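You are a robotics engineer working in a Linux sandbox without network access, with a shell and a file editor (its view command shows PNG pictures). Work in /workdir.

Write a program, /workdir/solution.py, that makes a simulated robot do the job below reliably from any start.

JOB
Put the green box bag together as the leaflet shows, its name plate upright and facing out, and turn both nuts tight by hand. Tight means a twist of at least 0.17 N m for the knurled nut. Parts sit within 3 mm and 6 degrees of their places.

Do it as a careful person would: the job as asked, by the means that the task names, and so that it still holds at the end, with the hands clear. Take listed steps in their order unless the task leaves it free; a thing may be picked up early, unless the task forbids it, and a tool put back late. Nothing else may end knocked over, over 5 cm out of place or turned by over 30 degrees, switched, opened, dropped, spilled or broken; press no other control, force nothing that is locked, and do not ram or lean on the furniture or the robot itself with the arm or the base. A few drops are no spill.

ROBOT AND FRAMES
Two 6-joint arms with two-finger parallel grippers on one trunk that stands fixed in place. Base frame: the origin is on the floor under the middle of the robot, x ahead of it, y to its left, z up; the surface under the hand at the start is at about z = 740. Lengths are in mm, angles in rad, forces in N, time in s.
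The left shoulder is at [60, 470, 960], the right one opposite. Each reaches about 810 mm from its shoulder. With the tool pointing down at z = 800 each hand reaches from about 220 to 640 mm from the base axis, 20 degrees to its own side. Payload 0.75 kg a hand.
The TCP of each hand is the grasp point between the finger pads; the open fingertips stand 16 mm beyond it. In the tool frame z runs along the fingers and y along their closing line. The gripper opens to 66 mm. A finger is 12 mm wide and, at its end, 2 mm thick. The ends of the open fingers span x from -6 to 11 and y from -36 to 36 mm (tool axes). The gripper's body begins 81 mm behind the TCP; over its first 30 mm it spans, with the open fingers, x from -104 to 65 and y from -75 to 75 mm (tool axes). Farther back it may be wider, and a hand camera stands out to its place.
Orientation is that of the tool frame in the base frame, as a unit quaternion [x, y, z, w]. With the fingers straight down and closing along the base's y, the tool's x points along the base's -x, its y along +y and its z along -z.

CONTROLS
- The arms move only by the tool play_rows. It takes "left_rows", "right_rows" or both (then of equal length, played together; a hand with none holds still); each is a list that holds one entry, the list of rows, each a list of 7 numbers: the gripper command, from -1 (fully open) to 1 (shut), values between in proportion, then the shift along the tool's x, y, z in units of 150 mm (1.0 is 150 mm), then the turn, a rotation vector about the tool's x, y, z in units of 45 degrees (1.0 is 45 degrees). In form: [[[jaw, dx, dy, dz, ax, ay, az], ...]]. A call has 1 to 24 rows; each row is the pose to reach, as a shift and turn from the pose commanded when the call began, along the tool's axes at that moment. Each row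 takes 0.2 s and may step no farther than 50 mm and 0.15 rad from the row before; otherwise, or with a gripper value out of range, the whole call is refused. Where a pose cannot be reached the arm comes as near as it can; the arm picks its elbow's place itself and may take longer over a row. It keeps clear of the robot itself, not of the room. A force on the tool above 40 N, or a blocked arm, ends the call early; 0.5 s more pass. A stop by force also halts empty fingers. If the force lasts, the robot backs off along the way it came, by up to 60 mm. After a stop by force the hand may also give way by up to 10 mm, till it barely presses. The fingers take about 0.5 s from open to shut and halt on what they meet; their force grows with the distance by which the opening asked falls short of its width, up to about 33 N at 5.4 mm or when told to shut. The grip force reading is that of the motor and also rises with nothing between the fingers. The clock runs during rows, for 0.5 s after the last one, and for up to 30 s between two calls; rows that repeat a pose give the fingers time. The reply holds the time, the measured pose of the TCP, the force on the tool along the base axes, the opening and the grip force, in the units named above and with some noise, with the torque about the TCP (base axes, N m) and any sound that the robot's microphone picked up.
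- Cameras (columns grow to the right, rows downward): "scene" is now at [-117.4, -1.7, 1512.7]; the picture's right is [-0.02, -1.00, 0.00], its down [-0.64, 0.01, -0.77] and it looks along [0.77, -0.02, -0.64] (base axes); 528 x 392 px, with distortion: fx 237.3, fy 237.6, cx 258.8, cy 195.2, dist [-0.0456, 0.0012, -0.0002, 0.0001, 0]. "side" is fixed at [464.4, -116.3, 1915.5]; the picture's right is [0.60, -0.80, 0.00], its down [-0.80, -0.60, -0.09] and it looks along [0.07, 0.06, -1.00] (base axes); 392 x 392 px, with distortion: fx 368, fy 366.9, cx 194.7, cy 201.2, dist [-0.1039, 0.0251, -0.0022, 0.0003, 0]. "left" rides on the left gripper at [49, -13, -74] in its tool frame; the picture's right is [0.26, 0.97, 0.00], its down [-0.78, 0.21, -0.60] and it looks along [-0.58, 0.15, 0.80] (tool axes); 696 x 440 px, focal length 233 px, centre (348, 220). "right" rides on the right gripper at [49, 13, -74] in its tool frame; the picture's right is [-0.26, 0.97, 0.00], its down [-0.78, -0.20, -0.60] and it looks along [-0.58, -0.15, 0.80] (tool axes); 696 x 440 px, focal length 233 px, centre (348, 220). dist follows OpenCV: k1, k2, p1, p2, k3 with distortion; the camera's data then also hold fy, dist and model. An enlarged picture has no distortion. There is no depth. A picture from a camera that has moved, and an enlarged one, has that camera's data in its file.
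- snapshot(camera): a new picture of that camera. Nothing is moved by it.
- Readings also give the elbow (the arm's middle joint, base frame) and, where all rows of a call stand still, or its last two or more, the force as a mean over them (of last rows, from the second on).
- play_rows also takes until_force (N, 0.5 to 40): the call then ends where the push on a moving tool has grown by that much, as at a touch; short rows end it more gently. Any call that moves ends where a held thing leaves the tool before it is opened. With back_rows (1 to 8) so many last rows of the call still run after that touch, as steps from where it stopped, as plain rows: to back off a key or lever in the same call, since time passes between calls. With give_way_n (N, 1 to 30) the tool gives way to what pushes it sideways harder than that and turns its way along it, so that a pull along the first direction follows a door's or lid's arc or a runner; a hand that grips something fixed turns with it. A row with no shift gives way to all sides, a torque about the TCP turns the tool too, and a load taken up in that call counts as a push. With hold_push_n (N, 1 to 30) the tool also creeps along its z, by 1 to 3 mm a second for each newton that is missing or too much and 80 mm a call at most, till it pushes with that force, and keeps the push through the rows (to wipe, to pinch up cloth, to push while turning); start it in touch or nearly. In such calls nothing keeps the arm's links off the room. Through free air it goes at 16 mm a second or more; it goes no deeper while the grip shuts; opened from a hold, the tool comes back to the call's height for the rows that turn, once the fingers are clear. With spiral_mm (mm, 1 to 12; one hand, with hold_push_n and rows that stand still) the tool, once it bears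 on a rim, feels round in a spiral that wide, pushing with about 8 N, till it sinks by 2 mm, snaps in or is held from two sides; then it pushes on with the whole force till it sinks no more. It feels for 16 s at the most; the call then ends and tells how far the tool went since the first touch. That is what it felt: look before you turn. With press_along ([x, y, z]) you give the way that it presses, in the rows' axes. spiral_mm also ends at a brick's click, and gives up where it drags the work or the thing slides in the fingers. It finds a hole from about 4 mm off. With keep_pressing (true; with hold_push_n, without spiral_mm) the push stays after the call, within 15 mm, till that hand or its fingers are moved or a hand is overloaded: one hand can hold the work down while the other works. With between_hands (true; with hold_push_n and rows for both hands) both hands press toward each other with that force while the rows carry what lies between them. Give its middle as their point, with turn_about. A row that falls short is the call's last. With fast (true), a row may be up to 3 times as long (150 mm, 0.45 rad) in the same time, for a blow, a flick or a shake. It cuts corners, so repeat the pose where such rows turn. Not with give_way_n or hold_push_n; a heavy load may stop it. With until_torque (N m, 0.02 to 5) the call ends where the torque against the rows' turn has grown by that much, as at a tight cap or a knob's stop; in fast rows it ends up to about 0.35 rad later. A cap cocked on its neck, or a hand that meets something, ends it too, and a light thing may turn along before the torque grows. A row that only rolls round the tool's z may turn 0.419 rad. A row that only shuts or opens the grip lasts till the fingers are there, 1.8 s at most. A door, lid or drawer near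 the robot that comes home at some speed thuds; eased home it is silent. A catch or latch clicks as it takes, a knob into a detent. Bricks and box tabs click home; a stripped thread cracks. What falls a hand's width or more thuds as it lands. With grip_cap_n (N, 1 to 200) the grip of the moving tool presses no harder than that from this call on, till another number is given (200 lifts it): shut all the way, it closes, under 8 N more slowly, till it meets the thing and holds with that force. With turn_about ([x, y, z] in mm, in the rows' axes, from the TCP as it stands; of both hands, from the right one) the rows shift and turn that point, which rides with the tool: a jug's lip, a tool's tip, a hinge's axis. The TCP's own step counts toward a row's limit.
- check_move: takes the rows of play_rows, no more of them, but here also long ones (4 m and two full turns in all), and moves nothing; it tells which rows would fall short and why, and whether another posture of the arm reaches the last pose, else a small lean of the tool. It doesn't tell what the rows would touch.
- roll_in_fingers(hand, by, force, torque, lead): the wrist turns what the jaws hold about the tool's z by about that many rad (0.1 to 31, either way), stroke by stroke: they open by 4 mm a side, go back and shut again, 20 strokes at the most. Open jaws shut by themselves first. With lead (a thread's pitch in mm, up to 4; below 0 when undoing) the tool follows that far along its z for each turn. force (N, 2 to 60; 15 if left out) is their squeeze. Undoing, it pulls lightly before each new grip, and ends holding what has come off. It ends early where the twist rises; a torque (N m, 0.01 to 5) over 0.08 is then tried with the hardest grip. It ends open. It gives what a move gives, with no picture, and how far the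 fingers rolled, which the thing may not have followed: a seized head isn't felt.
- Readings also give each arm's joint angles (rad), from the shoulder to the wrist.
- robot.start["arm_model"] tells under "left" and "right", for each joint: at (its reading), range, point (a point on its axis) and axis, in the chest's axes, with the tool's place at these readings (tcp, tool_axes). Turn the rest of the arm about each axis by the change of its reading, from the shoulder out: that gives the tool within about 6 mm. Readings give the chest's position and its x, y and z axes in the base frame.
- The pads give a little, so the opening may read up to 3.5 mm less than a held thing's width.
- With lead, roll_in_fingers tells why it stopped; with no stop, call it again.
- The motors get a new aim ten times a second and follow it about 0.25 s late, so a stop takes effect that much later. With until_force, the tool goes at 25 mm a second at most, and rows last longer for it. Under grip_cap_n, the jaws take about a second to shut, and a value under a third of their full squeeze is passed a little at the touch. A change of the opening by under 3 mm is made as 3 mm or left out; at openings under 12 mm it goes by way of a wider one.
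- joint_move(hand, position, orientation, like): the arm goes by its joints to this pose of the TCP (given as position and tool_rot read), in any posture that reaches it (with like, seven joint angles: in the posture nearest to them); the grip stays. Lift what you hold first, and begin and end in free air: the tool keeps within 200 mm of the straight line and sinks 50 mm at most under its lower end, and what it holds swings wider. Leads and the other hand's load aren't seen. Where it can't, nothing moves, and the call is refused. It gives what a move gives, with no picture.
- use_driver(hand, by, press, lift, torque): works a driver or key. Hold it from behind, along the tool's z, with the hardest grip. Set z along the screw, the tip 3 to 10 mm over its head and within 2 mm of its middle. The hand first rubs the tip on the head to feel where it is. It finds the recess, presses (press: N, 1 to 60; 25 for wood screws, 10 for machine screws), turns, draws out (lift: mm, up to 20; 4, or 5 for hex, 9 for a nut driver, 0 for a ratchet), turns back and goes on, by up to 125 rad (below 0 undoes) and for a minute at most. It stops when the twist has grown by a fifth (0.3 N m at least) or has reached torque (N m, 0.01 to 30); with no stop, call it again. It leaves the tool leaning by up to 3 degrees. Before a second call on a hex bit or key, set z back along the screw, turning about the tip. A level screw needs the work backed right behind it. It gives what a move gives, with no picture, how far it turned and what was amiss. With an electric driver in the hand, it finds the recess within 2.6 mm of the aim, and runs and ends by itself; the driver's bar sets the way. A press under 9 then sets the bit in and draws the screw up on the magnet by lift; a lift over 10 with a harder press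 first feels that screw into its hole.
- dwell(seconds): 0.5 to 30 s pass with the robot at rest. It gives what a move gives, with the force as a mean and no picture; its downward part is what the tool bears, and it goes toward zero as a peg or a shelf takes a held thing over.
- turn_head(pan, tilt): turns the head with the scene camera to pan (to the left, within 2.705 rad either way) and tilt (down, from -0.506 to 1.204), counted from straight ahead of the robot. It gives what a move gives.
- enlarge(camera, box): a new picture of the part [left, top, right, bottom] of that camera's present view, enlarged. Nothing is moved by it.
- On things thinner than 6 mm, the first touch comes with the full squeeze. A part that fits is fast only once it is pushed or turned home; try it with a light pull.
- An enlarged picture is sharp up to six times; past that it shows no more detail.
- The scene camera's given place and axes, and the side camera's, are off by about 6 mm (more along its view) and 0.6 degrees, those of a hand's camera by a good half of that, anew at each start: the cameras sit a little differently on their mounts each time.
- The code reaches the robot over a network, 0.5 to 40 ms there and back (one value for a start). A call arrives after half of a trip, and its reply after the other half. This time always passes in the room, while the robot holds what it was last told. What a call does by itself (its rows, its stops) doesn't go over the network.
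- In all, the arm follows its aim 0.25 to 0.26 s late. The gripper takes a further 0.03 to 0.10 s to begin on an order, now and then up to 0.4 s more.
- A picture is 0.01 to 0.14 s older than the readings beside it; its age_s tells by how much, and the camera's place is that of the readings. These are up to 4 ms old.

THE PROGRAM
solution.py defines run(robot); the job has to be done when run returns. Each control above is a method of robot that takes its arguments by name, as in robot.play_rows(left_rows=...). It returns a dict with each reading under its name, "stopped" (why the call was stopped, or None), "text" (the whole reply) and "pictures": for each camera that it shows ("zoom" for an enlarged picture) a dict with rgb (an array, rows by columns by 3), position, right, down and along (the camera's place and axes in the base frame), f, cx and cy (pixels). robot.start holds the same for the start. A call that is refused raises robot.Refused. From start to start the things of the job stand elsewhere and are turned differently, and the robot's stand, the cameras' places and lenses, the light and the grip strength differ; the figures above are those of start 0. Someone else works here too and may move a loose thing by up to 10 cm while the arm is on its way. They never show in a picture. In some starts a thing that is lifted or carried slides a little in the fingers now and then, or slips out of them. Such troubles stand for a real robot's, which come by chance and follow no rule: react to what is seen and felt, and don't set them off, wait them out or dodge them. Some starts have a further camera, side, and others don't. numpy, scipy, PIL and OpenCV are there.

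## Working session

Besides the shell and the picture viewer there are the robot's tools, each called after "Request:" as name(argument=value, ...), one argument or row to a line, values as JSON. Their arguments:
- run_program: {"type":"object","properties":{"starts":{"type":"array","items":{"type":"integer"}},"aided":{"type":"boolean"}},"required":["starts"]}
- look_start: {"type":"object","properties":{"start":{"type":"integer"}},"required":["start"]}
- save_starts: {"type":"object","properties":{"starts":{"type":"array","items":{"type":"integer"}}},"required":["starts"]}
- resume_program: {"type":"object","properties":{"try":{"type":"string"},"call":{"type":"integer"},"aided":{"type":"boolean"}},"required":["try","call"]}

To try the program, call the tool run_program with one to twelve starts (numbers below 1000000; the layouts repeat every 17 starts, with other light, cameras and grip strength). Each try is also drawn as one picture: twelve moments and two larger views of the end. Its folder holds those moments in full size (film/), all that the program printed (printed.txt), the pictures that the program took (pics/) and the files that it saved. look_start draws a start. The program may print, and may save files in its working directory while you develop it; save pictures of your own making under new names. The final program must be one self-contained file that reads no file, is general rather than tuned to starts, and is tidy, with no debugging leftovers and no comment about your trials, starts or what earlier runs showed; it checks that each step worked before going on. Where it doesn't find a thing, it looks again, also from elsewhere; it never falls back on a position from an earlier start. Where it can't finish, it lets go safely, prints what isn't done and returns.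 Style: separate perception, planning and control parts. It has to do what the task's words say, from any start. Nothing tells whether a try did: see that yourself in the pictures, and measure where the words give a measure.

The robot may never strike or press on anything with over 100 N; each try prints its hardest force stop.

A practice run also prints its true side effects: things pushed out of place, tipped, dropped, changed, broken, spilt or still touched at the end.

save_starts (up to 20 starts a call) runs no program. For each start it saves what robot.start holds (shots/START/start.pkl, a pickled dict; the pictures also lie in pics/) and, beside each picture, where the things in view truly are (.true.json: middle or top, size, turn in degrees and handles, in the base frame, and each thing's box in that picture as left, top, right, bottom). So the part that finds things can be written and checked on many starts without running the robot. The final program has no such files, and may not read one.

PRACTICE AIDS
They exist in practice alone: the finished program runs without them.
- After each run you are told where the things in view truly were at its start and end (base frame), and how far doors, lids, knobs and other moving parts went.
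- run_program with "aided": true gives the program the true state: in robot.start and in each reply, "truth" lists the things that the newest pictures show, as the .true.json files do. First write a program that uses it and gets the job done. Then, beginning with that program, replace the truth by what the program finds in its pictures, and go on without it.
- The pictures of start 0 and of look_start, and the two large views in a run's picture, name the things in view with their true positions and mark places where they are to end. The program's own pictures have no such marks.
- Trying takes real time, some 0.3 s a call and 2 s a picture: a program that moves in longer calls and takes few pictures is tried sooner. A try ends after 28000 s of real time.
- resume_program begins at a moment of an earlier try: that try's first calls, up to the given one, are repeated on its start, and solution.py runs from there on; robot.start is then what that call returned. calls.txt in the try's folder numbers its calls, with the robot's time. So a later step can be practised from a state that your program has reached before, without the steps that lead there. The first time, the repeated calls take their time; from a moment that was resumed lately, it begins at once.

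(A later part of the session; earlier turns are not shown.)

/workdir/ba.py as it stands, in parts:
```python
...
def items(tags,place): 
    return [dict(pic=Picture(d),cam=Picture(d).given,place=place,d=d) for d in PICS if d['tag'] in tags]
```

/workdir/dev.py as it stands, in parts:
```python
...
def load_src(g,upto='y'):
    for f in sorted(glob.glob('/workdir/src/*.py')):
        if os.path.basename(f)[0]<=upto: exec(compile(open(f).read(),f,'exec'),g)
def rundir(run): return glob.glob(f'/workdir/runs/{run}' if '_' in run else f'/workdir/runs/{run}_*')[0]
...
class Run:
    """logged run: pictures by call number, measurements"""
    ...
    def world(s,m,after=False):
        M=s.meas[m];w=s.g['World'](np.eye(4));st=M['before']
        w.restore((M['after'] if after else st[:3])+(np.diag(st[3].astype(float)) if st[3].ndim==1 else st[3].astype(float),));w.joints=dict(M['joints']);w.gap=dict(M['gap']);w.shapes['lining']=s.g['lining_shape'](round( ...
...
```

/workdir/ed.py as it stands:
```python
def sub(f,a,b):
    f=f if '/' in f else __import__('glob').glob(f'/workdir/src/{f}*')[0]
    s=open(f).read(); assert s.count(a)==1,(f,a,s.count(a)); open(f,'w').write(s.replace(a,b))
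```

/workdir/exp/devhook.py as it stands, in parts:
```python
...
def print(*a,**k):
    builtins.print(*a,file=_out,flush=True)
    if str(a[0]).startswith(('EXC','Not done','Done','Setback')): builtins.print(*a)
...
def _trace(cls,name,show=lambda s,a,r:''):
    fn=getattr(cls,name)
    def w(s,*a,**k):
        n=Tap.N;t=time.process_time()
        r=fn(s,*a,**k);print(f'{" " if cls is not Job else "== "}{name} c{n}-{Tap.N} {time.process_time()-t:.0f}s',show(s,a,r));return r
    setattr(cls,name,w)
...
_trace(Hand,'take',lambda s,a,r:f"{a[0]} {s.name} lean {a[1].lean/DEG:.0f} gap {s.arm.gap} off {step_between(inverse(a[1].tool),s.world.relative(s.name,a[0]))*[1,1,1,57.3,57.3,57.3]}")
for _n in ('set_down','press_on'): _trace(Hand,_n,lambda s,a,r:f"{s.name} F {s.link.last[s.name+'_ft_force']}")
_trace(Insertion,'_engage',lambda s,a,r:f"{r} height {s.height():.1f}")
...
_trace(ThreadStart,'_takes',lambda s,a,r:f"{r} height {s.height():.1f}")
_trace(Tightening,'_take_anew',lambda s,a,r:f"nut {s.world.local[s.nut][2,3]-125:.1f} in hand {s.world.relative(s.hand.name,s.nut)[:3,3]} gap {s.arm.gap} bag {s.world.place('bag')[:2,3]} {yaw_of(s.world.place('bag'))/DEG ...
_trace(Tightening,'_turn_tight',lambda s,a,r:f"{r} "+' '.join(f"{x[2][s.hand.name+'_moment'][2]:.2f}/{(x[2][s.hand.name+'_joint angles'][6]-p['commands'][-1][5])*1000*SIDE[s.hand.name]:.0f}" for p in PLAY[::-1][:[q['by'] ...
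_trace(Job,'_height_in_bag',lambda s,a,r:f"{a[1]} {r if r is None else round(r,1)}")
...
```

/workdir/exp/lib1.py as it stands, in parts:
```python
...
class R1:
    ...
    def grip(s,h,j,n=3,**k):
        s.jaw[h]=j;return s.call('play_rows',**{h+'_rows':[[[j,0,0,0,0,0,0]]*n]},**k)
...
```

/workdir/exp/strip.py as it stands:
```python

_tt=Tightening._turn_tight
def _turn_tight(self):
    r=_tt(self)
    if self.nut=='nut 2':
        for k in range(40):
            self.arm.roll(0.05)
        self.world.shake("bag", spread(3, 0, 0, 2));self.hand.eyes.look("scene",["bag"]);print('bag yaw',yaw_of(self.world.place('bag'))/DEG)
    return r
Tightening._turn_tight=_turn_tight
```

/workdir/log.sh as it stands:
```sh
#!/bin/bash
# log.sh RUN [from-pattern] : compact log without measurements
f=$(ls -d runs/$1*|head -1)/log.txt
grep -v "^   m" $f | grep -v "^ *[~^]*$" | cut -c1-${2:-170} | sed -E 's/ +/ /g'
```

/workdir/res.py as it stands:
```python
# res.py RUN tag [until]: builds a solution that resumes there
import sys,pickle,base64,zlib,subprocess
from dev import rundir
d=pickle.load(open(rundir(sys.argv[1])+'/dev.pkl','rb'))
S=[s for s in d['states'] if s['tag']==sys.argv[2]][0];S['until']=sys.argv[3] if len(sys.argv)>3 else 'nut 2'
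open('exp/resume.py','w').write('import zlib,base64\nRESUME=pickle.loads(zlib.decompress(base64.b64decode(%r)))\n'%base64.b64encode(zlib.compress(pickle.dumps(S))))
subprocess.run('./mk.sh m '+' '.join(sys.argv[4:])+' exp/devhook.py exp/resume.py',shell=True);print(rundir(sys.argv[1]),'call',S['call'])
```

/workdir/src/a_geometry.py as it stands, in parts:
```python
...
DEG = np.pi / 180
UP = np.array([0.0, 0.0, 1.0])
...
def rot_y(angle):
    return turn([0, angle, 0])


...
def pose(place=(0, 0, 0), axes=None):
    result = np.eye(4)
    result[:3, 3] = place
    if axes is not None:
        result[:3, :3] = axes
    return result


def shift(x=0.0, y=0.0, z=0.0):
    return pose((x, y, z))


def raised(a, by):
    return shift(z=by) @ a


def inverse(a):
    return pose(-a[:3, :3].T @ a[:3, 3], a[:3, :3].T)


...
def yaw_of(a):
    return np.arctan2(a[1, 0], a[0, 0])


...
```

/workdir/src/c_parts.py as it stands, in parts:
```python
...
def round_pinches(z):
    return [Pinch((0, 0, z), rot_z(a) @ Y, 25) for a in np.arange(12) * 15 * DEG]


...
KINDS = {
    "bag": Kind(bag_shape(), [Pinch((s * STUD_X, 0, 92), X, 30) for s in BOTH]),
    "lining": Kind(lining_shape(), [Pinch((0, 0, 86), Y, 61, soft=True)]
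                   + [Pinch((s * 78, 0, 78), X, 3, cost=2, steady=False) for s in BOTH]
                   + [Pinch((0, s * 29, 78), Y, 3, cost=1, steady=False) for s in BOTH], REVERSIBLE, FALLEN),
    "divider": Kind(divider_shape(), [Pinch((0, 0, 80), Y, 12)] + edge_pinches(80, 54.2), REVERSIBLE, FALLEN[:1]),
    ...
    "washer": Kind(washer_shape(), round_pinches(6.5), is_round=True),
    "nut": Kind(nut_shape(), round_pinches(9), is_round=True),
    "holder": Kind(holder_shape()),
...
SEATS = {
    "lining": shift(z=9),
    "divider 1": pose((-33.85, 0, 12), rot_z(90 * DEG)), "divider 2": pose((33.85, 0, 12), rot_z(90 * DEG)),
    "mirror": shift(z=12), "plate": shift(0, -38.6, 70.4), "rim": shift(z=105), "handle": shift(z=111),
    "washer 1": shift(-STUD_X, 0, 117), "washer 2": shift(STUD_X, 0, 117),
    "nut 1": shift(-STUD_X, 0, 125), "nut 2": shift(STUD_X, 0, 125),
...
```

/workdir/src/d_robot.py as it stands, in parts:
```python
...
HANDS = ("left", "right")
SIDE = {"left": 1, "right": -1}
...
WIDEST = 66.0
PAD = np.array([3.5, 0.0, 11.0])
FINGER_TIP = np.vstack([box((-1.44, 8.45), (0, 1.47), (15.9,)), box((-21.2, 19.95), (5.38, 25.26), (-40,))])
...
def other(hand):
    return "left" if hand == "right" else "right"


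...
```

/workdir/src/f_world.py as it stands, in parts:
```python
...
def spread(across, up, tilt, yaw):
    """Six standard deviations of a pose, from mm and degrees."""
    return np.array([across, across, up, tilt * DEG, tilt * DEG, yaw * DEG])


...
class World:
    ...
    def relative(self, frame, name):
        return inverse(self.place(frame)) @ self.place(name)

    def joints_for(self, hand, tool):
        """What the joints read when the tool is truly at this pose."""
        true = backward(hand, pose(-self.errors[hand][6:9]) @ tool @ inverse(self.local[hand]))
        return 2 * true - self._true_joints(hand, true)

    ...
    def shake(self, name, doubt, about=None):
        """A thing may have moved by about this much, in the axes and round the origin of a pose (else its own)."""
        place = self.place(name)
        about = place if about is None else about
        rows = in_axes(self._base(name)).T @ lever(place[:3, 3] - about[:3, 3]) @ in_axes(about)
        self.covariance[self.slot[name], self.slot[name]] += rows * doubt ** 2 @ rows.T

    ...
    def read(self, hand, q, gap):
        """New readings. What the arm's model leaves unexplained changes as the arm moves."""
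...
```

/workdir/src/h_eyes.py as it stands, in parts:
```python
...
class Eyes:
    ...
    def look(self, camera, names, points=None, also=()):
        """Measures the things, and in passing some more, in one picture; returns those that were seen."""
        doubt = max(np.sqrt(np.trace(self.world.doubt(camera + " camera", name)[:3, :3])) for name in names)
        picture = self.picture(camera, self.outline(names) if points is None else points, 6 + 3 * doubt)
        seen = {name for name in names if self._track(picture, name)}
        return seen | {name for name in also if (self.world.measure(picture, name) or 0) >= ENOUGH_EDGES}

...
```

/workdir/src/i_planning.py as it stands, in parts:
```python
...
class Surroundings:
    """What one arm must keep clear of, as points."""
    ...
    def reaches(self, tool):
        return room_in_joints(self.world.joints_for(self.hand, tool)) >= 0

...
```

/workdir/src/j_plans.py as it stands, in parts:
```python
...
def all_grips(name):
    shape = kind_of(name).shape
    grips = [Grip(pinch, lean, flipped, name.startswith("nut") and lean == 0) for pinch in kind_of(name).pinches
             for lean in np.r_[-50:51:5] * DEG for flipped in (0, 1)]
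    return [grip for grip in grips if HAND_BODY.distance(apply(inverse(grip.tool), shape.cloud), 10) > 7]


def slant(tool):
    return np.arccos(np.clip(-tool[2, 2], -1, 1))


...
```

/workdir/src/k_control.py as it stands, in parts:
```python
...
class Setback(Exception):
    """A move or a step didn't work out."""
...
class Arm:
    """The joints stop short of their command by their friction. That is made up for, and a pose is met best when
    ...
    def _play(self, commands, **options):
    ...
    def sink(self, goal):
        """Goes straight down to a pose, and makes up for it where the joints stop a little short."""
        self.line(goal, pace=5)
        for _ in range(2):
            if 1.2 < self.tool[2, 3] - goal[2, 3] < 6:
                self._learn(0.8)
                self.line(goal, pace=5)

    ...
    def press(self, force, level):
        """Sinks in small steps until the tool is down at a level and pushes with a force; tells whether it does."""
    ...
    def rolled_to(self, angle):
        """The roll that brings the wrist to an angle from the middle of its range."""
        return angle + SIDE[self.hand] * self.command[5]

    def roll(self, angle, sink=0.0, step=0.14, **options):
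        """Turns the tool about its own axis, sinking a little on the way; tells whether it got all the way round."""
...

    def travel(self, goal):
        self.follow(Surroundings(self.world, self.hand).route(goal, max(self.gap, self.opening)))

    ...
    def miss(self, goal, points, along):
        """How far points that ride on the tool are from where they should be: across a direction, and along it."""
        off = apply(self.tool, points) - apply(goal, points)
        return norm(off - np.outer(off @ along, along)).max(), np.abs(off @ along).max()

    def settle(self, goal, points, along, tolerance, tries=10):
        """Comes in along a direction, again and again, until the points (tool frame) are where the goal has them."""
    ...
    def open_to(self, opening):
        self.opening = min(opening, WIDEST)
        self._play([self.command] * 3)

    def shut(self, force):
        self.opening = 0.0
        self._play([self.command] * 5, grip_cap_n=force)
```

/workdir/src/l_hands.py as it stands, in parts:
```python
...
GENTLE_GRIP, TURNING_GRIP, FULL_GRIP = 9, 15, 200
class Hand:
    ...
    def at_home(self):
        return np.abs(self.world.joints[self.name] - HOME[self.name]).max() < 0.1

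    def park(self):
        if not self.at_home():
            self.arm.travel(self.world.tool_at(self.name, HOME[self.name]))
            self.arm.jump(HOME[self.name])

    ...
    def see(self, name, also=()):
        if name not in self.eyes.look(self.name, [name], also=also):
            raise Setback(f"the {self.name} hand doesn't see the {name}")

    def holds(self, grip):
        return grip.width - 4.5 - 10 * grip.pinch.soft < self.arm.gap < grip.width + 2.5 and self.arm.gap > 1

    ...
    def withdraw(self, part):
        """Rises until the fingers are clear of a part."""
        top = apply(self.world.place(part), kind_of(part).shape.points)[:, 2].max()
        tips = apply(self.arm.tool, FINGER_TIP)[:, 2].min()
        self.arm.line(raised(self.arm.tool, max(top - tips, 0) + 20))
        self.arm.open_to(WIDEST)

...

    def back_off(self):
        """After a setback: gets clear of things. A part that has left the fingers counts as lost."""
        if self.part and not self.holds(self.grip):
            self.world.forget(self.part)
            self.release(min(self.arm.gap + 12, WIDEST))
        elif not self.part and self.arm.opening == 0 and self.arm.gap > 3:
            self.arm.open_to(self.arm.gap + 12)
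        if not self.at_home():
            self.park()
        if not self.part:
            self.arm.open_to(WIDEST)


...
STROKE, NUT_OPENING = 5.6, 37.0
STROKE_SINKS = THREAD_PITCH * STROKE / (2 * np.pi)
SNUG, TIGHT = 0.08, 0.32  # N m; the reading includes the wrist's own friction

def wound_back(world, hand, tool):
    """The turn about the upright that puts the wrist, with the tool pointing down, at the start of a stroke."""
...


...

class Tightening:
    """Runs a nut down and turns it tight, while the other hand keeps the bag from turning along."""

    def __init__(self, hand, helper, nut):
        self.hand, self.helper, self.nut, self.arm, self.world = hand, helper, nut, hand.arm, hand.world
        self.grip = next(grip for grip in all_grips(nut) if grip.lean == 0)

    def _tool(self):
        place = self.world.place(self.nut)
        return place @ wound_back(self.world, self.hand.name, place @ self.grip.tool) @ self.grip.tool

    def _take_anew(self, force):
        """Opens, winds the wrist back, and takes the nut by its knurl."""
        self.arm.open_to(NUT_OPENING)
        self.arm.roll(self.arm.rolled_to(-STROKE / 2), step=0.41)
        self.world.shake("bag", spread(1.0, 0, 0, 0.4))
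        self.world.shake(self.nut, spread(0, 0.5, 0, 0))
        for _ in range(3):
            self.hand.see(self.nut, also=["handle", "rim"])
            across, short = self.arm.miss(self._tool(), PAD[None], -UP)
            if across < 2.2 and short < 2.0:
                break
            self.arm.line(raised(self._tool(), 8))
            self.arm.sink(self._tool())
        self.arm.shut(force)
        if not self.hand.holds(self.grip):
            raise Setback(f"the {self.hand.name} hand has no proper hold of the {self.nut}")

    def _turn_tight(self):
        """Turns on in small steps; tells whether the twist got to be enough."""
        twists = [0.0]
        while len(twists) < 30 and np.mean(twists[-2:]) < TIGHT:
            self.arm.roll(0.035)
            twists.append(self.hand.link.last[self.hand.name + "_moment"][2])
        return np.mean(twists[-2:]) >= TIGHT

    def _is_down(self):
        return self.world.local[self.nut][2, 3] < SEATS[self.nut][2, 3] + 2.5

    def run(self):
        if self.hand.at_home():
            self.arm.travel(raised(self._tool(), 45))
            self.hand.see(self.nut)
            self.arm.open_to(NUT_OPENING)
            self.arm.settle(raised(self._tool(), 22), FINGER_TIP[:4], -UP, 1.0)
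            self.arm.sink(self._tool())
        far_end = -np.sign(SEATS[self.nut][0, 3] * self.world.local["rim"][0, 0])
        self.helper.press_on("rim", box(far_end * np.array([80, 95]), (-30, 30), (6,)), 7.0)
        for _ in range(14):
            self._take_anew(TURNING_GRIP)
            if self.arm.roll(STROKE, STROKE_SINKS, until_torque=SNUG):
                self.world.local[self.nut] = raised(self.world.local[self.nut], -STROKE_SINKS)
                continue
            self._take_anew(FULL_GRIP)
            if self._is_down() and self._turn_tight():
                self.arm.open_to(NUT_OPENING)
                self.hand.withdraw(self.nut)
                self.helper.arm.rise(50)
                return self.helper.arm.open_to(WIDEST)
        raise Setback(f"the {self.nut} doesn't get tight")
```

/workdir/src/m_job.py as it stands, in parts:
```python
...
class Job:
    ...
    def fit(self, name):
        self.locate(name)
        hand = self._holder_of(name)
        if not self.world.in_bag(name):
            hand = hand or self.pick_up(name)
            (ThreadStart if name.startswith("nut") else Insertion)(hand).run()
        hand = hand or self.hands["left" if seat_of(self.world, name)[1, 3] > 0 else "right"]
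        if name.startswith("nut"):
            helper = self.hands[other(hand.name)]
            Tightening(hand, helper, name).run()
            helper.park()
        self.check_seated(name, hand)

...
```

```bash
cd /workdir && python3 - <<'EOF'
import re
from ed import sub
s=open('src/l_hands.py').read()
i=s.index('class Tightening:')
s=s[:i]+'''class Tightening:
    """Runs a nut down and turns it tight."""

    def __init__(self, hand, nut):
        self.hand, self.nut, self.arm, self.world = hand, nut, hand.arm, hand.world
        self.grip = next(grip for grip in all_grips(nut) if grip.lean == 0)

    def _tool(self):
        place = self.world.place(self.nut)
        return place @ wound_back(self.world, self.hand.name, place @ self.grip.tool) @ self.grip.tool

    def _look(self):
        """Brass hardly shows on brass; the nut's place also follows from the parts round it."""
        if not self.hand.eyes.look(self.hand.name, [self.nut], also=[self.nut.replace("nut", "washer"), "handle", "rim"]):
            self.hand.see("bag")

    def _get_round(self):
        """Brings the open fingers down round the nut."""
        self.arm.open_to(NUT_OPENING)
        self.arm.settle(raised(self._tool(), 22), FINGER_TIP[:4], -UP, 1.0)
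        self.arm.sink(self._tool())

    def _take_anew(self, force):
        """Opens, winds the wrist back, and takes the nut by its knurl."""
        self.arm.open_to(NUT_OPENING)
        self.arm.roll(self.arm.rolled_to(-STROKE / 2), step=0.41)
        self.world.shake("bag", spread(1.5, 0, 0, 0.7))
        self.world.shake(self.nut, spread(0, 0.3, 0, 0))
        for _ in range(3):
            self._look()
            across, short = self.arm.miss(self._tool(), PAD[None], -UP)
            if across < 4 and short < 3:
                self.arm.shut(force)
                break
            self._get_round()
        if not self.hand.holds(self.grip):
            raise Setback(f"the {self.hand.name} hand has no proper hold of the {self.nut}")

    def _turn_tight(self):
        """Bears down, so that the bag doesn't turn along, and turns on in small steps; tells whether the twist got
        to be enough."""
        level, twists = self.arm.command, [0.0]
        self.arm.press(15.0, np.inf)
        while len(twists) < 30 and min(twists[-2:]) < TIGHT:
            self.arm.roll(0.03 * (twists[-1] < TIGHT))
            twists.append(self.arm.twist())
        self.arm.ease_off(level)
        return min(twists[-2:]) >= TIGHT

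    def _is_down(self):
        return self.world.local[self.nut][2, 3] < SEATS[self.nut][2, 3] + 2.5

    def run(self):
        if self.hand.at_home():
            self.arm.travel(raised(self._tool(), 45))
            self._look()
            self._get_round()
        for _ in range(16):
            self._take_anew(TURNING_GRIP)
            if self.arm.roll(STROKE, STROKE_SINKS, until_torque=SNUG):
                self.world.local[self.nut] = raised(self.world.local[self.nut], -STROKE_SINKS)
                continue
            self._take_anew(FULL_GRIP)
            if self._is_down() and self._turn_tight():
                self.arm.open_to(NUT_OPENING)
                return self.hand.withdraw(self.nut)
        raise Setback(f"the {self.nut} doesn't get tight")
'''
open('src/l_hands.py','w').write(s)
sub('k','''    def travel(self, goal):''','''    def twist(self):
        """The torque with which the wrist, pointing down, turns clockwise."""
        self._play([self.command] * 3)
        return self.link.last[self.hand + "_moment"][2]

    def ease_off(self, command):
        """Takes the strain off what the hand holds: back to an earlier command, with the wrist where it is."""
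        self._play([np.r_[command[:5], self.world.joints[self.hand][5]]] * 2)

    def travel(self, goal):''')
sub('m','''            helper = self.hands[other(hand.name)]
            Tightening(hand, helper, name).run()
            helper.park()
''','''            Tightening(hand, name).run()
''')
sub('c','round_pinches(9)','round_pinches(10.5)')
sub('exp/devhook.py',''' helper {s.hand.link.last[s.helper.name+'_ft_force']}"''','"')
h=open('exp/devhook.py').read().split('\n')
h=[l if not l.startswith("_trace(Tightening,'_turn_tight'") else '''TW=[];_twist=Arm.twist
def twist_(s):
    r=_twist(s);L=s.link.last;TW.append(f"{r:.2f}/{(L[s.hand+'_joint angles'][6]-s.command[5])*1000*SIDE[s.hand]:.0f}/{L[s.hand+'_ft_force'][2]:.0f}");return r
Arm.twist=twist_
def _tw(s,a,r):
    t=' '.join(TW);TW.clear();return f"{r} {t}"
_trace(Tightening,'_turn_tight',_tw)
_trace(Arm,'press',lambda s,a,r:f"{r} {s.link.last[s.hand+'_ft_force']} q-c {((s.world.joints[s.hand]-s.command)*1000).round()}")''' for l in h]
open('exp/devhook.py','w').write('\n'.join(h))
open('exp/strip.py','w').write('''
_tt=Tightening._turn_tight
def _turn_tight(self):
    r=_tt(self)
    if r:
        self.world.shake("bag", spread(3, 0, 0, 2));self.hand.eyes.look("scene",["bag"]);print('bag yaw',yaw_of(self.world.place('bag'))/DEG)
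    if r and self.nut=='nut 2':
        level=self.arm.command;self.arm.press(25.0,np.inf)
        for k in range(16):
            self.arm.roll(0.03);self.arm.twist()
        self.arm.ease_off(level)
        self.world.shake("bag", spread(3, 0, 0, 2));self.hand.eyes.look("scene",["bag"]);print('bag yaw',yaw_of(self.world.place('bag'))/DEG)
    return r
Tightening._turn_tight=_turn_tight
''')
EOF
python3 res.py 019 "nut 1" "nut 2" exp/strip.py
```

```text
/workdir/runs/019_start5 call 425
```

Request:
resume_program(
  try="019_start5",
  call=425,
)

```text
start 5: the program ran to its end; ended at 2135 s after 1098 calls; force stops 0; side effects: none; picture: runs/023_start5/film.png
truly, at the start (base frame, mm): bag lining middle [608.0, 251.0, 788.0], turned 93.0 degrees; divider middle [469.0, 488.0, 791.0], turned -82.0 degrees; divider middle [478.0, 421.0, 791.0], turned -82.0 degrees; mirror panel middle [488.0, 350.0, 790.0], turned -82.0 degrees; name plate middle [497.0, 282.0, 762.0], turned -82.0 degrees; bag rim middle [485.0, -254.0, 757.0], turned -107.0 degrees; bag handle middle [618.0, -158.0, 776.0], turned -79.0 degrees; leather washer middle [685.0, -225.0, 744.0], turned -77.0 degrees; leather washer middle [557.0, -4.0, 744.0], turned -163.0 degrees; knurled nut middle [481.0, 215.0, 751.0], turned 162.0 degrees; knurled nut middle [328.0, 242.0, 751.0], turned -159.0 degrees; box bag middle [466.0, 50.0, 807.0], turned -90.0 degrees; panel holder middle [483.0, 387.0, 752.0], turned -82.0 degrees
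truly, at the end (base frame, mm): bag lining middle [255.0, 79.0, 796.0], turned -117.0 degrees; divider middle [270.0, 110.0, 798.0], turned -27.0 degrees; divider middle [240.0, 48.0, 798.0], turned -26.0 degrees; mirror panel middle [254.0, 78.0, 797.0], turned -116.0 degrees; name plate middle [221.0, 96.0, 825.0], turned -117.0 degrees; bag rim middle [256.0, 80.0, 847.0], turned 63.0 degrees; bag handle middle [256.0, 80.0, 886.0], turned 63.0 degrees; leather washer middle [213.0, -5.0, 860.0], turned 40.0 degrees; leather washer middle [298.0, 165.0, 860.0], turned 40.0 degrees; knurled nut middle [213.0, -6.0, 876.0], turned 27.0 degrees; knurled nut middle [298.0, 164.0, 876.0], turned 72.0 degrees
Setback: the left hand doesn't see the bag
```

```bash
cd /workdir && ./log.sh 023 420 | grep -v settle | head -90
```

```text
 review_table c425-427 1s ba29 ho79 re62 nu93 nu92 unknown []
 take c427-440 1s nut 1 left lean 0 gap 22.4 off [-0.3 0.07 -2.11 -0.23 0.34 0.02]
 _takes c444-453 0s True height 6.4
 _take_anew c455-460 0s nut 6.6 in hand [-0.01 -0.56 22.55] gap 23.7 bag [264.21 7.74] -88.4
 _take_anew c462-472 0s nut 5.6 in hand [ 1.1 -0.24 19.89] gap 24.0 bag [263.57 8.34] -88.0
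 _take_anew c474-483 0s nut 4.8 in hand [ 2.7 -0.77 20.78] gap 23.7 bag [263.19 10.19] -87.9
 _take_anew c485-498 0s nut 4.0 in hand [ 1. -0.14 20.54] gap 24.0 bag [264.5 11.94] -88.0
 _take_anew c500-510 0s nut 3.1 in hand [ 1.08 -0.68 21.24] gap 24.0 bag [264.23 13.24] -87.7
 _take_anew c512-517 0s nut 2.2 in hand [ 1.22 -0.43 18.71] gap 24.0 bag [264.23 13.9 ] -87.3
 STOP 519 play_rows stopped in row 16 (left hand): the torque grew by the amount asked; the commanded pose is now the measured one
 _take_anew c520-525 0s nut 1.9 in hand [-0.94 -1.22 18.41] gap 22.7 bag [264.72 15.48] -87.9
 press c525-536 0s True [-2.0, 6.6, 15.5] q-c [ -5. -19. -9. -1. 13. 8.]
 _turn_tight c525-595 0s False 0.02/17/16 0.01/18/15 0.08/16/16 0.05/22/15 0.02/12/12 0.07/19/17 0.03/11/14 0.03/11/17 0.06/16/16 0.03/15/16 0.01/10/15 0.04/14/17 0.03/11/16 0.01/20/13 0.05/20/16 0.08/19/17 0.03/17/16 0.03/12/16 0.06/8/15 0.02/18/18 0.07/22/14 0.05/19/16 0.07/18/14 0.08/23/11 0.07/20/16 0.06/26/16 0.03/22/16 0.09/24/17 0.06/20/16
 _take_anew c595-605 0s nut 1.6 in hand [ 1.37 0.12 19.95] gap 23.7 bag [265.92 20.37] -88.5
 STOP 606 play_rows stopped in row 10 (left hand): the torque grew by the amount asked; the commanded pose is now the measured one
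 _take_anew c607-616 0s nut 1.4 in hand [ 1.2 -0.52 21.88] gap 24.0 bag [266.64 22.8 ] -88.4
 press c616-618 0s True [-3.4, 3.9, 15.5] q-c [ -1. -18. -5. -2. 9. 23.]
 _turn_tight c616-677 0s False 0.02/22/14 0.00/22/11 0.03/24/10 0.03/21/10 0.01/28/9 0.00/23/6 0.06/29/10 0.04/24/10 0.01/24/8 0.03/34/11 0.01/20/11 0.02/27/9 -0.02/24/9 -0.03/19/11 0.00/21/7 0.07/25/11 0.06/31/10 0.00/26/10 -0.01/24/8 0.01/28/11 0.05/23/9 0.04/27/9 0.01/19/9 0.07/31/9 0.03/30/8 0.01/21/9 0.10/34/8 0.01/24/9 0.09/24/11
 _take_anew c677-685 0s nut 1.1 in hand [ 1.4 -0.59 20.17] gap 23.0 bag [267.7 28.51] -89.0
 STOP 686 play_rows stopped in row 4 (left hand): the torque grew by the amount asked; the commanded pose is now the measured one
 _take_anew c687-691 0s nut 1.1 in hand [ 0.82 -0.38 19.22] gap 23.7 bag [267.73 29.91] -88.9
 press c691-696 0s True [-4.0, 5.2, 15.5] q-c [ -3. -19. -10. 1. 16. 12.]
 _turn_tight c691-755 0s False 0.04/12/13 0.10/21/16 0.10/21/15 0.09/18/15 0.06/19/12 0.10/17/11 0.09/18/13 0.10/27/13 0.06/13/14 0.06/19/14 0.04/22/12 0.08/19/14 0.12/26/11 0.11/23/12 0.13/32/11 0.10/19/11 0.11/17/14 0.16/21/9 0.07/21/10 0.14/25/11 0.08/24/9 0.09/22/11 0.30/42/8 0.30/46/8 0.24/41/8 0.27/43/10 0.25/36/8 0.29/42/6 0.22/46/7
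 _take_anew c755-764 1s nut 0.6 in hand [ 0.96 -0.23 21.28] gap 24.0 bag [267.38 33.64] -88.6
 STOP 765 play_rows stopped in row 3 (left hand): the torque grew by the amount asked; the commanded pose is now the measured one
 _take_anew c766-770 0s nut 0.5 in hand [ 0.97 -0.58 20.83] gap 23.7 bag [267.16 33.55] -88.6
 press c770-773 0s True [-2.6, 3.7, 15.8] q-c [ -2. -16. -9. 3. 12. 15.]
 _turn_tight c770-832 0s False 0.24/47/13 0.23/40/13 0.24/46/10 0.26/46/10 0.20/40/9 0.22/47/8 0.19/42/8 0.16/35/6 0.16/36/8 0.12/32/7 0.11/28/7 0.06/24/7 -0.02/13/7 -0.06/13/6 -0.05/13/6 0.00/20/6 0.04/24/7 0.05/25/7 0.12/34/7 0.15/39/6 0.21/41/9 0.25/50/5 0.22/49/5 0.25/48/7 0.24/46/4 0.31/48/7 0.29/50/7 0.27/51/5 0.26/44/6
 _take_anew c832-840 0s nut 0.4 in hand [ 1.54 0.02 18.98] gap 23.0 bag [267.45 35.62] -88.6
 STOP 841 play_rows stopped in row 2 (left hand): the torque grew by the amount asked; the commanded pose is now the measured one
 _take_anew c842-846 0s nut 0.3 in hand [ 0.75 -0.21 18.77] gap 22.4 bag [267.49 36.63] -88.6
 press c846-851 0s True [-1.0, 4.6, 16.8] q-c [ -3. -18. -10. -1. 14. 10.]
 _turn_tight c846-910 0s False 0.13/28/12 0.22/39/12 0.31/48/13 0.30/48/11 0.30/47/15 0.33/50/10 0.31/47/13 0.34/49/14 0.25/44/14 0.31/44/10 0.26/44/10 0.27/41/10 0.28/36/8 0.25/40/8 0.15/23/8 0.12/25/4 -0.02/8/8 0.04/19/8 -0.04/12/7 0.02/16/4 0.06/20/7 0.11/25/4 0.11/22/7 0.19/28/5 0.07/21/6 0.19/25/4 0.19/32/9 0.09/17/10 0.13/22/9
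 _take_anew c910-918 0s nut 0.5 in hand [ 0.7 -0.27 21.12] gap 23.7 bag [268.14 43.55] -88.7
 STOP 919 play_rows stopped in row 2 (left hand): the torque grew by the amount asked; the commanded pose is now the measured one
 _take_anew c920-924 0s nut 0.5 in hand [ 0.96 -0.01 20.6 ] gap 23.0 bag [267.96 43.54] -88.5
 press c924-927 0s True [-2.7, 4.1, 15.3] q-c [ -3. -16. -10. 1. 14. 10.]
 _turn_tight c924-986 0s False 0.13/33/14 0.15/35/14 0.18/39/14 0.16/37/11 0.23/48/11 0.28/49/9 0.28/51/11 0.28/49/13 0.32/50/8 0.29/46/10 0.29/46/9 0.26/45/9 0.23/38/8 0.23/39/9 0.03/20/8 -0.02/11/6 -0.07/12/11 -0.03/16/6 -0.05/18/9 0.06/27/8 0.07/20/6 0.06/29/2 0.12/31/8 0.04/21/6 0.07/28/8 0.15/36/9 0.05/24/9 0.12/38/4 0.18/35/7
 _take_anew c986-994 0s nut 0.5 in hand [ 1.7 -0.31 20.51] gap 23.7 bag [268.89 51.06] -88.7
 STOP 995 play_rows stopped in row 2 (left hand): the torque grew by the amount asked; the commanded pose is now the measured one
 _take_anew c996-1000 0s nut 0.5 in hand [ 1.05 -1.06 20.07] gap 23.0 bag [268.79 51.33] -88.5
 press c1000-1006 0s True [-4.0, 6.4, 20.5] q-c [ -1. -24. -12. -2. 18. 17.]
 _turn_tight c1000-1065 0s False 0.14/33/20 0.13/39/19 0.13/37/17 0.26/43/15 0.29/55/16 0.36/63/14 0.28/59/14 0.33/56/14 0.31/54/12 0.30/58/13 0.35/67/12 0.29/62/12 0.32/57/13 0.24/53/13 0.28/45/12 0.27/45/12 0.27/47/10 0.19/44/13 0.03/24/12 -0.05/7/6 0.03/26/12 0.08/37/12 0.10/35/12 0.13/39/12 0.15/40/11 0.01/17/11 0.07/28/12 0.08/28/10 0.14/27/11
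Setback: the left hand doesn't see the bag
 review_table c1078-1081 2s ba18 ho78 re62 nu93 unknown []
 _take_anew c1089-1093 0s nut 0.9 in hand [ 1.45 -1.52 19.37] gap 23.0 bag [238.39 64.35] -107.5
 STOP 1094 play_rows stopped in row 2 (left hand): the torque grew by the amount asked; the commanded pose is now the measured one
 _take_anew c1095-1099 0s nut 0.9 in hand [ 0.69 -0.47 20.08] gap 22.4 bag [237.6 64.96] -107.3
 press c1099-1106 0s True [-1.9, 6.2, 16.3] q-c [ -5. -15. -8. -0. 14. -2.]
bag yaw -107.792451432112
 _turn_tight c1099-1126 0s True 0.03/17/16 0.14/26/13 0.20/34/9 0.26/39/9 0.33/57/9 0.29/55/14 0.31/43/10 0.35/58/12 0.32/54/9
== _height_in_bag c1129-1130 0s left 1.0
== _height_in_bag c1133-1134 0s scene 0.9
== fit c1078-1134 3s ('nut 1',) t=2014 clock 1630.2 [ 0.38 -0. 0.88 0.11 -0.08 0. ]
 review_table c1134-1136 1s ba31 ho79 re63 nu94 unknown []
 take c1136-1150 0s nut 2 left lean 0 gap 22.4 off [-0.18 -0.02 -0.77 -0.37 0.49 0.03]
 _takes c1154-1166 1s True height 5.8
 _take_anew c1168-1173 0s nut 6.4 in hand [ 0.6 -0.83 22.61] gap 23.7 bag [238.59 66.24] -107.4
 _take_anew c1175-1184 0s nut 5.5 in hand [ 1.23 -0.3 20.03] gap 24.0 bag [238.4 65.28] -107.5
 _take_anew c1186-1191 0s nut 4.6 in hand [ 1.6 -0.24 18.74] gap 24.0 bag [238. 66.26] -107.4
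 _take_anew c1193-1203 1s nut 3.7 in hand [ 1.29 0.11 19.08] gap 23.0 bag [237.39 66.41] -106.2
 _take_anew c1205-1214 1s nut 2.8 in hand [ 1.94 0.12 20.99] gap 23.7 bag [235.74 66.85] -105.9
 _take_anew c1216-1221 0s nut 1.9 in hand [ 1.06 0.02 19.2 ] gap 23.7 bag [235.03 67.8 ] -105.6
 _take_anew c1223-1232 1s nut 1.0 in hand [ 0.32 -0.39 18.61] gap 23.0 bag [234.82 67.75] -105.4
 STOP 1233 play_rows stopped in row 4 (left hand): the torque grew by the amount asked; the commanded pose is now the measured one
 _take_anew c1234-1238 0s nut 1.0 in hand [-0.81 -0.11 18.99] gap 23.7 bag [234.75 67.66] -105.5
 press c1238-1256 0s True [-1.5, 1.5, 17.5] q-c [ 1. -28. -14. 1. 9. 3.]
 _turn_tight c1238-1315 0s False -0.03/12/17 0.00/18/13 -0.03/14/16 0.07/22/13 0.09/27/15 0.11/29/12 0.09/26/17 0.11/25/14 0.11/30/14 0.14/32/12 0.14/29/12 0.21/44/14 0.25/49/8 0.32/48/11 0.22/43/10 0.30/50/16 0.07/27/16 0.32/44/14 0.25/38/13 0.27/40/14 0.21/41/14 0.06/18/13 0.19/38/9 0.04/22/9 0.08/25/11 -0.01/14/9 -0.01/16/10 0.03/19/10 0.03/15/8
 _take_anew c1315-1325 1s nut 1.0 in hand [ 1.76 -0.06 20.36] gap 24.3 bag [235.68 72.65] -105.5
 STOP 1326 play_rows stopped in row 16 (left hand): the torque grew by the amount asked; the commanded pose is now the measured one
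 _take_anew c1327-1335 1s nut 1.0 in hand [ 2.06 -0.1 21.75] gap 23.7 bag [235.29 73.97] -105.8
 press c1335-1341 0s True [-0.2, 3.8, 15.2] q-c [ -2. -22. -15. -0. 18. 26.]
 _turn_tight c1335-1400 0s False 0.09/34/12 0.05/31/12 0.08/29/11 0.04/30/16 0.09/28/16 0.11/30/16 0.09/32/13 0.09/36/15 0.10/38/14 0.14/33/13 0.13/39/14 0.13/37/13 0.13/41/13 0.14/40/14 0.18/42/10 0.16/42/14 0.15/43/10 0.21/45/10 0.22/47/7 0.18/40/8 0.18/44/8 0.18/48/10 0.20/43/10 0.14/43/14 0.19/47/12 0.19/42/13 0.15/39/7 0.15/43/10 0.20/40/8
 _take_anew c1400-1409 1s nut 0.9 in hand [ 0.34 -0.11 19.89] gap 24.3 bag [235.71 73.88] -106.0
 STOP 1410 play_rows stopped in row 3 (left hand): the torque grew by the amount asked; the commanded pose is now the measured one
 _take_anew c1411-1415 0s nut 0.9 in hand [ 1.09 -0.07 18.97] gap 23.7 bag [235.71 73.3 ] -106.1
 press c1415-1422 0s True [-1.1, 1.5, 15.3] q-c [ -1. -19. -17. -1. 18. 13.]
bag yaw -106.69991708551875
 press c1464-1481 0s True [-1.8, 5.5, 25.1] q-c [ -4. -40. -16. 4. 14. 10.]
bag yaw -116.96955105978799
 _turn_tight c1415-1515 1s True 0.18/31/12 0.14/28/12 0.11/25/14 0.12/29/11 0.11/27/10 0.07/24/12 0.08/18/9 0.03/13/13 -0.02/13/9 -0.07/6/13 -0.04/5/6 -0.10/3/6 -0.12/-0/7 -0.06/6/8 0.02/17/6 0.12/31/9 0.20/38/10 0.31/49/6 0.34/51/8 0.32/48/8 0.16/28/25 0.24/40/21 0.25/39/26 0.30/45/24 0.31/47/24 0.31/44/25 0.24/40/23 0.31/46/22 0.31/46/18 0.32/41/20 0.23/43/23 0.26/40/23 0.21/35/22 0.16/32/22 0.07/22/23 0.02/12/23
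== _height_in_bag c1518-1519 0s left 0.9
== _height_in_bag c1522-1523 0s scene 0.7
== fit c1134-1523 9s ('nut 2',) t=3106 clock 2135.4 [ 0.24 0.15 0.73 -0.13 -0.09 0. ]
```

```bash
cd /workdir && cat > t14.py <<'EOF'
from dev import *
d=pickle.load(open(rundir(sys.argv[1])+'/dev.pkl','rb'));L=d['log'];h=sys.argv[2]
for a,b in zip(sys.argv[3::2],sys.argv[4::2]):
  for c in range(int(a),int(b)+1):
    n,k,r=L[c]
    if n!='play_rows' or (c-int(a)>16 and c%4): continue
    print(c,len(list(k.values())[0][0]),{x:y for x,y in k.items() if 'rows' not in x},'gap',r[h+'_finger_gap'],'G',r[h+'_grip_force'],'p',r[h+'_position'],'F',r[h+'_ft_force'],'Mz',r[h+'_moment'][2],'q6',r[h+'_joint angles'][6])
  print()
EOF
python3 t14.py 023 left 517 545 685 756
```

```text
517 5 {'grip_cap_n': 15} gap 24.0 G 12.0 p [263.0, 116.9, 884.9] F [-0.2, 2.3, 0.9] Mz -0.02 q6 2.803
518 20 {'until_torque': 0.08} gap 23.0 G 12.9 p [262.8, 116.4, 884.4] F [0.3, -1.8, 0.0] Mz 0.05 q6 0.01
519 20 {'until_torque': 0.08} gap 22.7 G 16.2 p [263.5, 117.7, 883.4] F [-0.2, 1.3, 0.9] Mz -0.07 q6 -2.039
520 1 {} gap 22.7 G 16.2 p [263.6, 117.8, 883.4] F [-0.6, 1.1, -0.7] Mz -0.02 q6 -2.033
521 3 {} gap 36.5 G 0.1 p [263.7, 117.7, 883.6] F [0.8, -0.5, -0.9] Mz 0.02 q6 -2.025
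522 6 {} gap 36.5 G 0.0 p [263.1, 116.6, 884.0] F [0.3, -0.5, -1.2] Mz 0.0 q6 0.382
523 6 {} gap 36.5 G 0.1 p [263.6, 116.4, 884.3] F [0.4, 0.9, -1.2] Mz -0.04 q6 2.801
525 5 {'grip_cap_n': 200} gap 22.7 G 33.2 p [264.0, 116.4, 884.2] F [0.1, 0.6, -0.1] Mz -0.02 q6 2.81
526 3 {} gap 22.4 G 32.8 p [264.4, 116.3, 884.1] F [-0.4, 1.3, 5.3] Mz 0.0 q6 2.808
527 3 {} gap 22.4 G 33.5 p [265.1, 116.1, 884.3] F [-0.9, 2.3, -0.5] Mz -0.07 q6 2.808
528 3 {} gap 22.4 G 33.0 p [265.1, 116.2, 884.3] F [0.3, 1.8, -0.3] Mz -0.06 q6 2.808
529 3 {} gap 22.4 G 33.2 p [265.5, 116.1, 884.2] F [0.7, 0.9, 0.2] Mz -0.01 q6 2.806
530 3 {} gap 22.4 G 33.9 p [266.1, 115.9, 883.9] F [-1.1, 3.5, 9.2] Mz -0.05 q6 2.806
531 3 {} gap 22.4 G 32.7 p [266.3, 115.8, 883.6] F [-0.2, 3.7, 12.3] Mz -0.07 q6 2.806
532 3 {} gap 22.4 G 32.9 p [266.3, 115.7, 883.1] F [-1.4, 4.3, 12.1] Mz 0.01 q6 2.806
533 3 {} gap 22.4 G 33.5 p [266.4, 115.7, 882.7] F [-0.3, 5.1, 9.3] Mz -0.02 q6 2.806
536 3 {} gap 22.1 G 32.8 p [267.1, 114.7, 880.6] F [-2.0, 6.6, 15.5] Mz 0.02 q6 2.808
540 3 {} gap 22.1 G 32.9 p [266.9, 114.5, 880.1] F [-2.0, 5.0, 14.6] Mz 0.01 q6 2.758
544 3 {} gap 22.1 G 33.4 p [266.8, 114.8, 880.0] F [-2.5, 6.3, 15.4] Mz 0.05 q6 2.702

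685 5 {'grip_cap_n': 15} gap 23.0 G 15.8 p [268.8, 132.1, 885.4] F [-0.8, 2.1, 10.4] Mz -0.02 q6 2.8
686 20 {'until_torque': 0.08} gap 23.7 G 16.6 p [269.1, 132.4, 885.1] F [0.2, 0.3, 0.2] Mz -0.11 q6 2.363
687 1 {} gap 23.7 G 17.1 p [269.2, 132.6, 885.1] F [-0.6, 0.9, 9.4] Mz -0.02 q6 2.37
688 3 {} gap 36.5 G 0.0 p [269.3, 132.8, 884.8] F [0.0, 0.0, 0.6] Mz 0.01 q6 2.368
689 2 {} gap 36.5 G 0.0 p [268.4, 132.5, 884.6] F [0.5, 0.8, 1.1] Mz 0.01 q6 2.806
691 5 {'grip_cap_n': 200} gap 23.7 G 32.2 p [268.9, 132.7, 884.3] F [-0.2, 2.4, 5.6] Mz -0.02 q6 2.81
692 3 {} gap 23.7 G 33.1 p [268.9, 132.9, 884.3] F [-2.0, 4.2, 6.6] Mz 0.02 q6 2.81
693 3 {} gap 23.7 G 32.8 p [268.9, 133.0, 884.3] F [-1.1, 3.3, 12.9] Mz 0.04 q6 2.81
694 3 {} gap 23.7 G 32.8 p [268.9, 133.2, 884.2] F [-1.4, 4.3, 14.5] Mz 0.03 q6 2.81
695 3 {} gap 23.7 G 32.5 p [269.2, 132.8, 884.0] F [-2.5, 3.9, 13.9] Mz 0.03 q6 2.812
696 3 {} gap 23.7 G 33.2 p [269.5, 132.4, 883.9] F [-4.0, 5.2, 15.5] Mz 0.06 q6 2.812
697 1 {} gap 23.7 G 33.1 p [269.7, 132.2, 883.7] F [-1.2, 3.5, 15.2] Mz 0.03 q6 2.787
698 3 {} gap 23.7 G 33.0 p [269.7, 132.2, 883.6] F [-2.0, 3.3, 13.3] Mz 0.04 q6 2.782
699 1 {} gap 23.7 G 32.8 p [269.7, 132.2, 883.5] F [-2.6, 5.0, 16.8] Mz 0.1 q6 2.765
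700 3 {} gap 23.7 G 32.9 p [269.7, 132.3, 883.1] F [-1.6, 4.5, 16.1] Mz 0.1 q6 2.761
701 1 {} gap 23.7 G 33.1 p [269.7, 132.3, 883.1] F [-3.0, 4.3, 13.0] Mz 0.12 q6 2.733
704 3 {} gap 23.7 G 33.2 p [269.7, 132.4, 882.7] F [-2.9, 5.1, 14.9] Mz 0.09 q6 2.698
708 3 {} gap 23.7 G 33.2 p [269.8, 132.4, 882.5] F [-3.0, 5.4, 11.3] Mz 0.1 q6 2.637
712 3 {} gap 23.7 G 33.4 p [269.9, 132.4, 882.1] F [-2.1, 5.7, 13.4] Mz 0.1 q6 2.587
716 3 {} gap 23.7 G 33.2 p [269.9, 132.1, 881.7] F [-1.9, 4.1, 13.5] Mz 0.06 q6 2.519
720 3 {} gap 23.7 G 32.9 p [269.9, 132.1, 881.6] F [-1.3, 2.8, 14.5] Mz 0.08 q6 2.459
724 3 {} gap 23.0 G 33.4 p [269.8, 131.8, 881.4] F [-0.8, 1.9, 11.6] Mz 0.11 q6 2.403
728 3 {} gap 23.0 G 32.7 p [269.8, 132.0, 880.9] F [-0.6, 2.0, 11.1] Mz 0.1 q6 2.339
732 3 {} gap 23.0 G 33.7 p [269.7, 132.0, 880.6] F [-1.1, 3.7, 9.4] Mz 0.16 q6 2.281
736 3 {} gap 23.0 G 32.8 p [269.6, 132.2, 880.6] F [-1.4, 2.6, 10.7] Mz 0.14 q6 2.225
740 3 {} gap 23.0 G 32.9 p [269.5, 132.2, 880.5] F [-0.5, 2.6, 11.2] Mz 0.09 q6 2.162
744 3 {} gap 23.0 G 32.8 p [269.7, 132.1, 880.5] F [-0.6, 2.7, 7.6] Mz 0.3 q6 2.126
748 3 {} gap 23.0 G 33.3 p [269.7, 131.9, 880.3] F [0.2, -0.4, 9.7] Mz 0.27 q6 2.063
752 3 {} gap 23.0 G 32.7 p [269.6, 131.7, 880.3] F [-0.9, 0.4, 6.2] Mz 0.29 q6 2.002
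756 3 {} gap 37.4 G 0.0 p [267.6, 133.8, 880.3] F [0.1, -0.7, 0.5] Mz 0.01 q6 1.986
```

```bash
cd /workdir
python3 - <<'EOF'
from ed import sub
s=open('src/l_hands.py').read()
i=s.index('    def _turn_tight(self):')
s=s[:i]+'''    def _run_down(self):
        """Turns the nut lightly, stroke by stroke, until it bears on its washer."""
        for _ in range(12):
            self._take_anew(TURNING_GRIP)
            free = self.arm.roll(STROKE, STROKE_SINKS, until_torque=SNUG)
            self.world.local[self.nut] = raised(self.world.local[self.nut], -STROKE_SINKS * (1 if free else 0.5))
            if not free and self.world.local[self.nut][2, 3] < SEATS[self.nut][2, 3] + 3:
                return self.arm.open_to(NUT_OPENING)
        raise Setback(f"the {self.nut} doesn't run down")

    def _turn_tight(self):
        """Turns on in small steps, and returns the highest twist that the fingers held."""
        self._take_anew(FULL_GRIP)
        best = 0.0
        for _ in range(32):
            if best < TIGHT:
                self.arm.roll(0.03)
                best = max(best, self.arm.twist(ENOUGH_TWIST))
        self.arm.unwind()
        self.arm.open_to(NUT_OPENING)
        return best

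    def run(self):
        if self.hand.at_home():
            self.arm.travel(raised(self._tool(), 45))
            self._look()
            self._get_round()
        self._run_down()
        self.helper.steady_bag(self.nut)
        for attempt in range(4):
            if self._turn_tight() >= (ENOUGH_TWIST if attempt else TIGHT):
                self.helper.arm.open_to(WIDEST)
                self.helper.withdraw("handle")
                return self.hand.withdraw(self.nut)
            self._run_down()
        raise Setback(f"the {self.nut} doesn't get tight")
'''
open('src/l_hands.py','w').write(s)
sub('l','''    """Runs a nut down and turns it tight."""

    def __init__(self, hand, nut):
        self.hand, self.nut, self.arm, self.world = hand, nut, hand.arm, hand.world
''','''    """Runs a nut down, and turns it tight while the other hand keeps the bag from turning along."""

    def __init__(self, hand, helper, nut):
        self.hand, self.helper, self.nut, self.arm, self.world = hand, helper, nut, hand.arm, hand.world
''')
sub('l',"SNUG, TIGHT = 0.08, 0.32  # N m; the reading includes the wrist's own friction","SNUG, ENOUGH_TWIST, TIGHT = 0.08, 0.225, 0.27  # N m as read, of which about 0.03 is the wrist's own friction")
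sub('l','''    def back_off(self):''','''    def steady_bag(self, nut):
        """Takes hold of the bag by its handle, on the side that is far from a nut."""
        cost, tool = steadying_pose(self.world, self.name, nut)
        if cost == np.inf:
            raise Setback(f"the {self.name} hand has no room to hold the bag")
        aim = inverse(self.world.place("handle")) @ tool
        self.arm.open_to(WIDEST)
        self.arm.travel(raised(tool, 50))
        self.see("handle", also=["bag"])
        self.arm.settle(raised(self.world.place("handle") @ aim, 12), FINGER_TIP[:4], -UP, 1.0, tries=5)
        self.arm.sink(self.world.place("handle") @ aim)
        self.arm.shut(GENTLE_GRIP)
        if not 8 < self.arm.gap < 17:
            raise Setback(f"the {self.name} hand has no proper hold of the handle")

    def back_off(self):''')
s=open('src/k_control.py').read()
i=s.index('    def twist(self):');j=s.index('    def travel(self, goal):')
s=s[:i]+'''    def twist(self, of_interest):
        """The torque with which the wrist, pointing down, turns clockwise; a high one is read several times."""
        readings = [self.link.last[self.hand + "_moment"][2]]
        while len(readings) < 5 and np.mean(readings) > of_interest - 0.03:
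            self._play([self.command])
            readings.append(self.link.last[self.hand + "_moment"][2])
        return np.mean(readings)

    def unwind(self):
        """Takes the twist off the wrist."""
        self._play([np.r_[self.command[:5], self.world.joints[self.hand][5]]] * 2)

'''+s[j:]
open('src/k_control.py','w').write(s)
open('src/j_plans.py','a').write('''

def steadying_pose(world, hand, nut):
    """The best pose in which a hand holds the handle's arch on the side that is far from a nut, clear of the other
    hand however that rolls; and its cost."""
    around = Surroundings(world, hand, ["handle"], np.arange(12) * 30 * DEG)
    away, crown = -np.sign(world.relative("handle", nut)[0, 3]), next(p for p in KINDS["handle"].pinches if p.steady)
    tools = [world.place("handle") @ shift(z=3.3) @ pose(axes=rot_y(away * along)) @ shift(z=-3.3) @ grip.tool
             for along in np.r_[20:41:10] * DEG for grip in all_grips("handle") if grip.pinch is crown]
    costs = [around.cost(tool, WIDEST) + slant(tool) if around.reaches(raised(tool, 50)) else np.inf for tool in tools]
    return min(costs), tools[np.argmin(costs)]
''')
sub('m','''            Tightening(hand, name).run()
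''','''            helper = self.hands[other(hand.name)]
            Tightening(hand, helper, name).run()
            helper.park()
''')
sub('exp/devhook.py','''def twist_(s):
    r=_twist(s);L=s.link.last;TW.append(f"{r:.2f}/{(L[s.hand+'_joint angles'][6]-s.command[5])*1000*SIDE[s.hand]:.0f}/{L[s.hand+'_ft_force'][2]:.0f}");return r''','''def twist_(s,x):
    r=_twist(s,x);L=s.link.last;TW.append(f"{r*100:.0f}/{(L[s.hand+'_joint angles'][6]-s.command[5])*1000*SIDE[s.hand]:.0f}/{s.gap}");return r''')
sub('exp/devhook.py','''return f"{r} {t}"
_trace(Tight''','''return f"{r:.2f} z {s.world.relative(s.hand.name,s.nut)[2,3]:.1f} {t}"
_trace(Tight''')
sub('exp/devhook.py',"('set_down','press_on')","('set_down','press_on','steady_bag')")
open('exp/strip.py','w').write('''
_tt=Tightening._turn_tight
def _turn_tight(self):
    global TIGHT
    r=_tt(self)
    if r>0.25:
        TIGHT,keep=0.9,TIGHT
        print('further');_tt(self);print(' '.join(TW));TW.clear()
        TIGHT=keep
        self.world.shake("bag", spread(3, 0, 0, 2));self.hand.eyes.look("scene",["bag"]);print('bag',self.world.place('bag')[:2,3],yaw_of(self.world.place('bag'))/DEG)
    return r
Tightening._turn_tight=_turn_tight
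''')
EOF
cat > t15.py <<'EOF'
from dev import *
load_src(globals(),'l');R=Run('023',globals())
m=[k for k,M in enumerate(R.meas) if M['call']>=524][0]
w=R.world(m,True)
t=time.time();c,tool=steadying_pose(w,'right','nut 1');print(c,slant(tool)/DEG,inverse(w.place('bag'))@tool,w.joints_for('right',tool),time.time()-t)
for r in glob.glob('runs/0[01][89]_*'):
    try: L=pickle.load(open(r+'/dev.pkl','rb'))['log']
    except Exception: continue
    print(r,[max([x[2].get(h+'_grip_force',0) for x in L]) for h in HANDS])
EOF
python3 t15.py; python3 res.py 019 "nut 1" "nut 2" exp/strip.py
```

```text
0.9670114006030377 39.96046825222104 [[  0.77  -0.    -0.64  37.13]
 [  0.    -1.     0.01  -1.08]
 [ -0.64  -0.01  -0.77 181.87]
 [  0.     0.     0.     1.  ]] [ 0.98  0.27  1.86  0.79  0.58 -1.17] 0.33113527297973633
runs/018_start3 [21.8, 21.1]
runs/019_start5 [33.1, 33.6]
runs/018_start5 [33.5, 0.2]
/workdir/runs/019_start5 call 425
```

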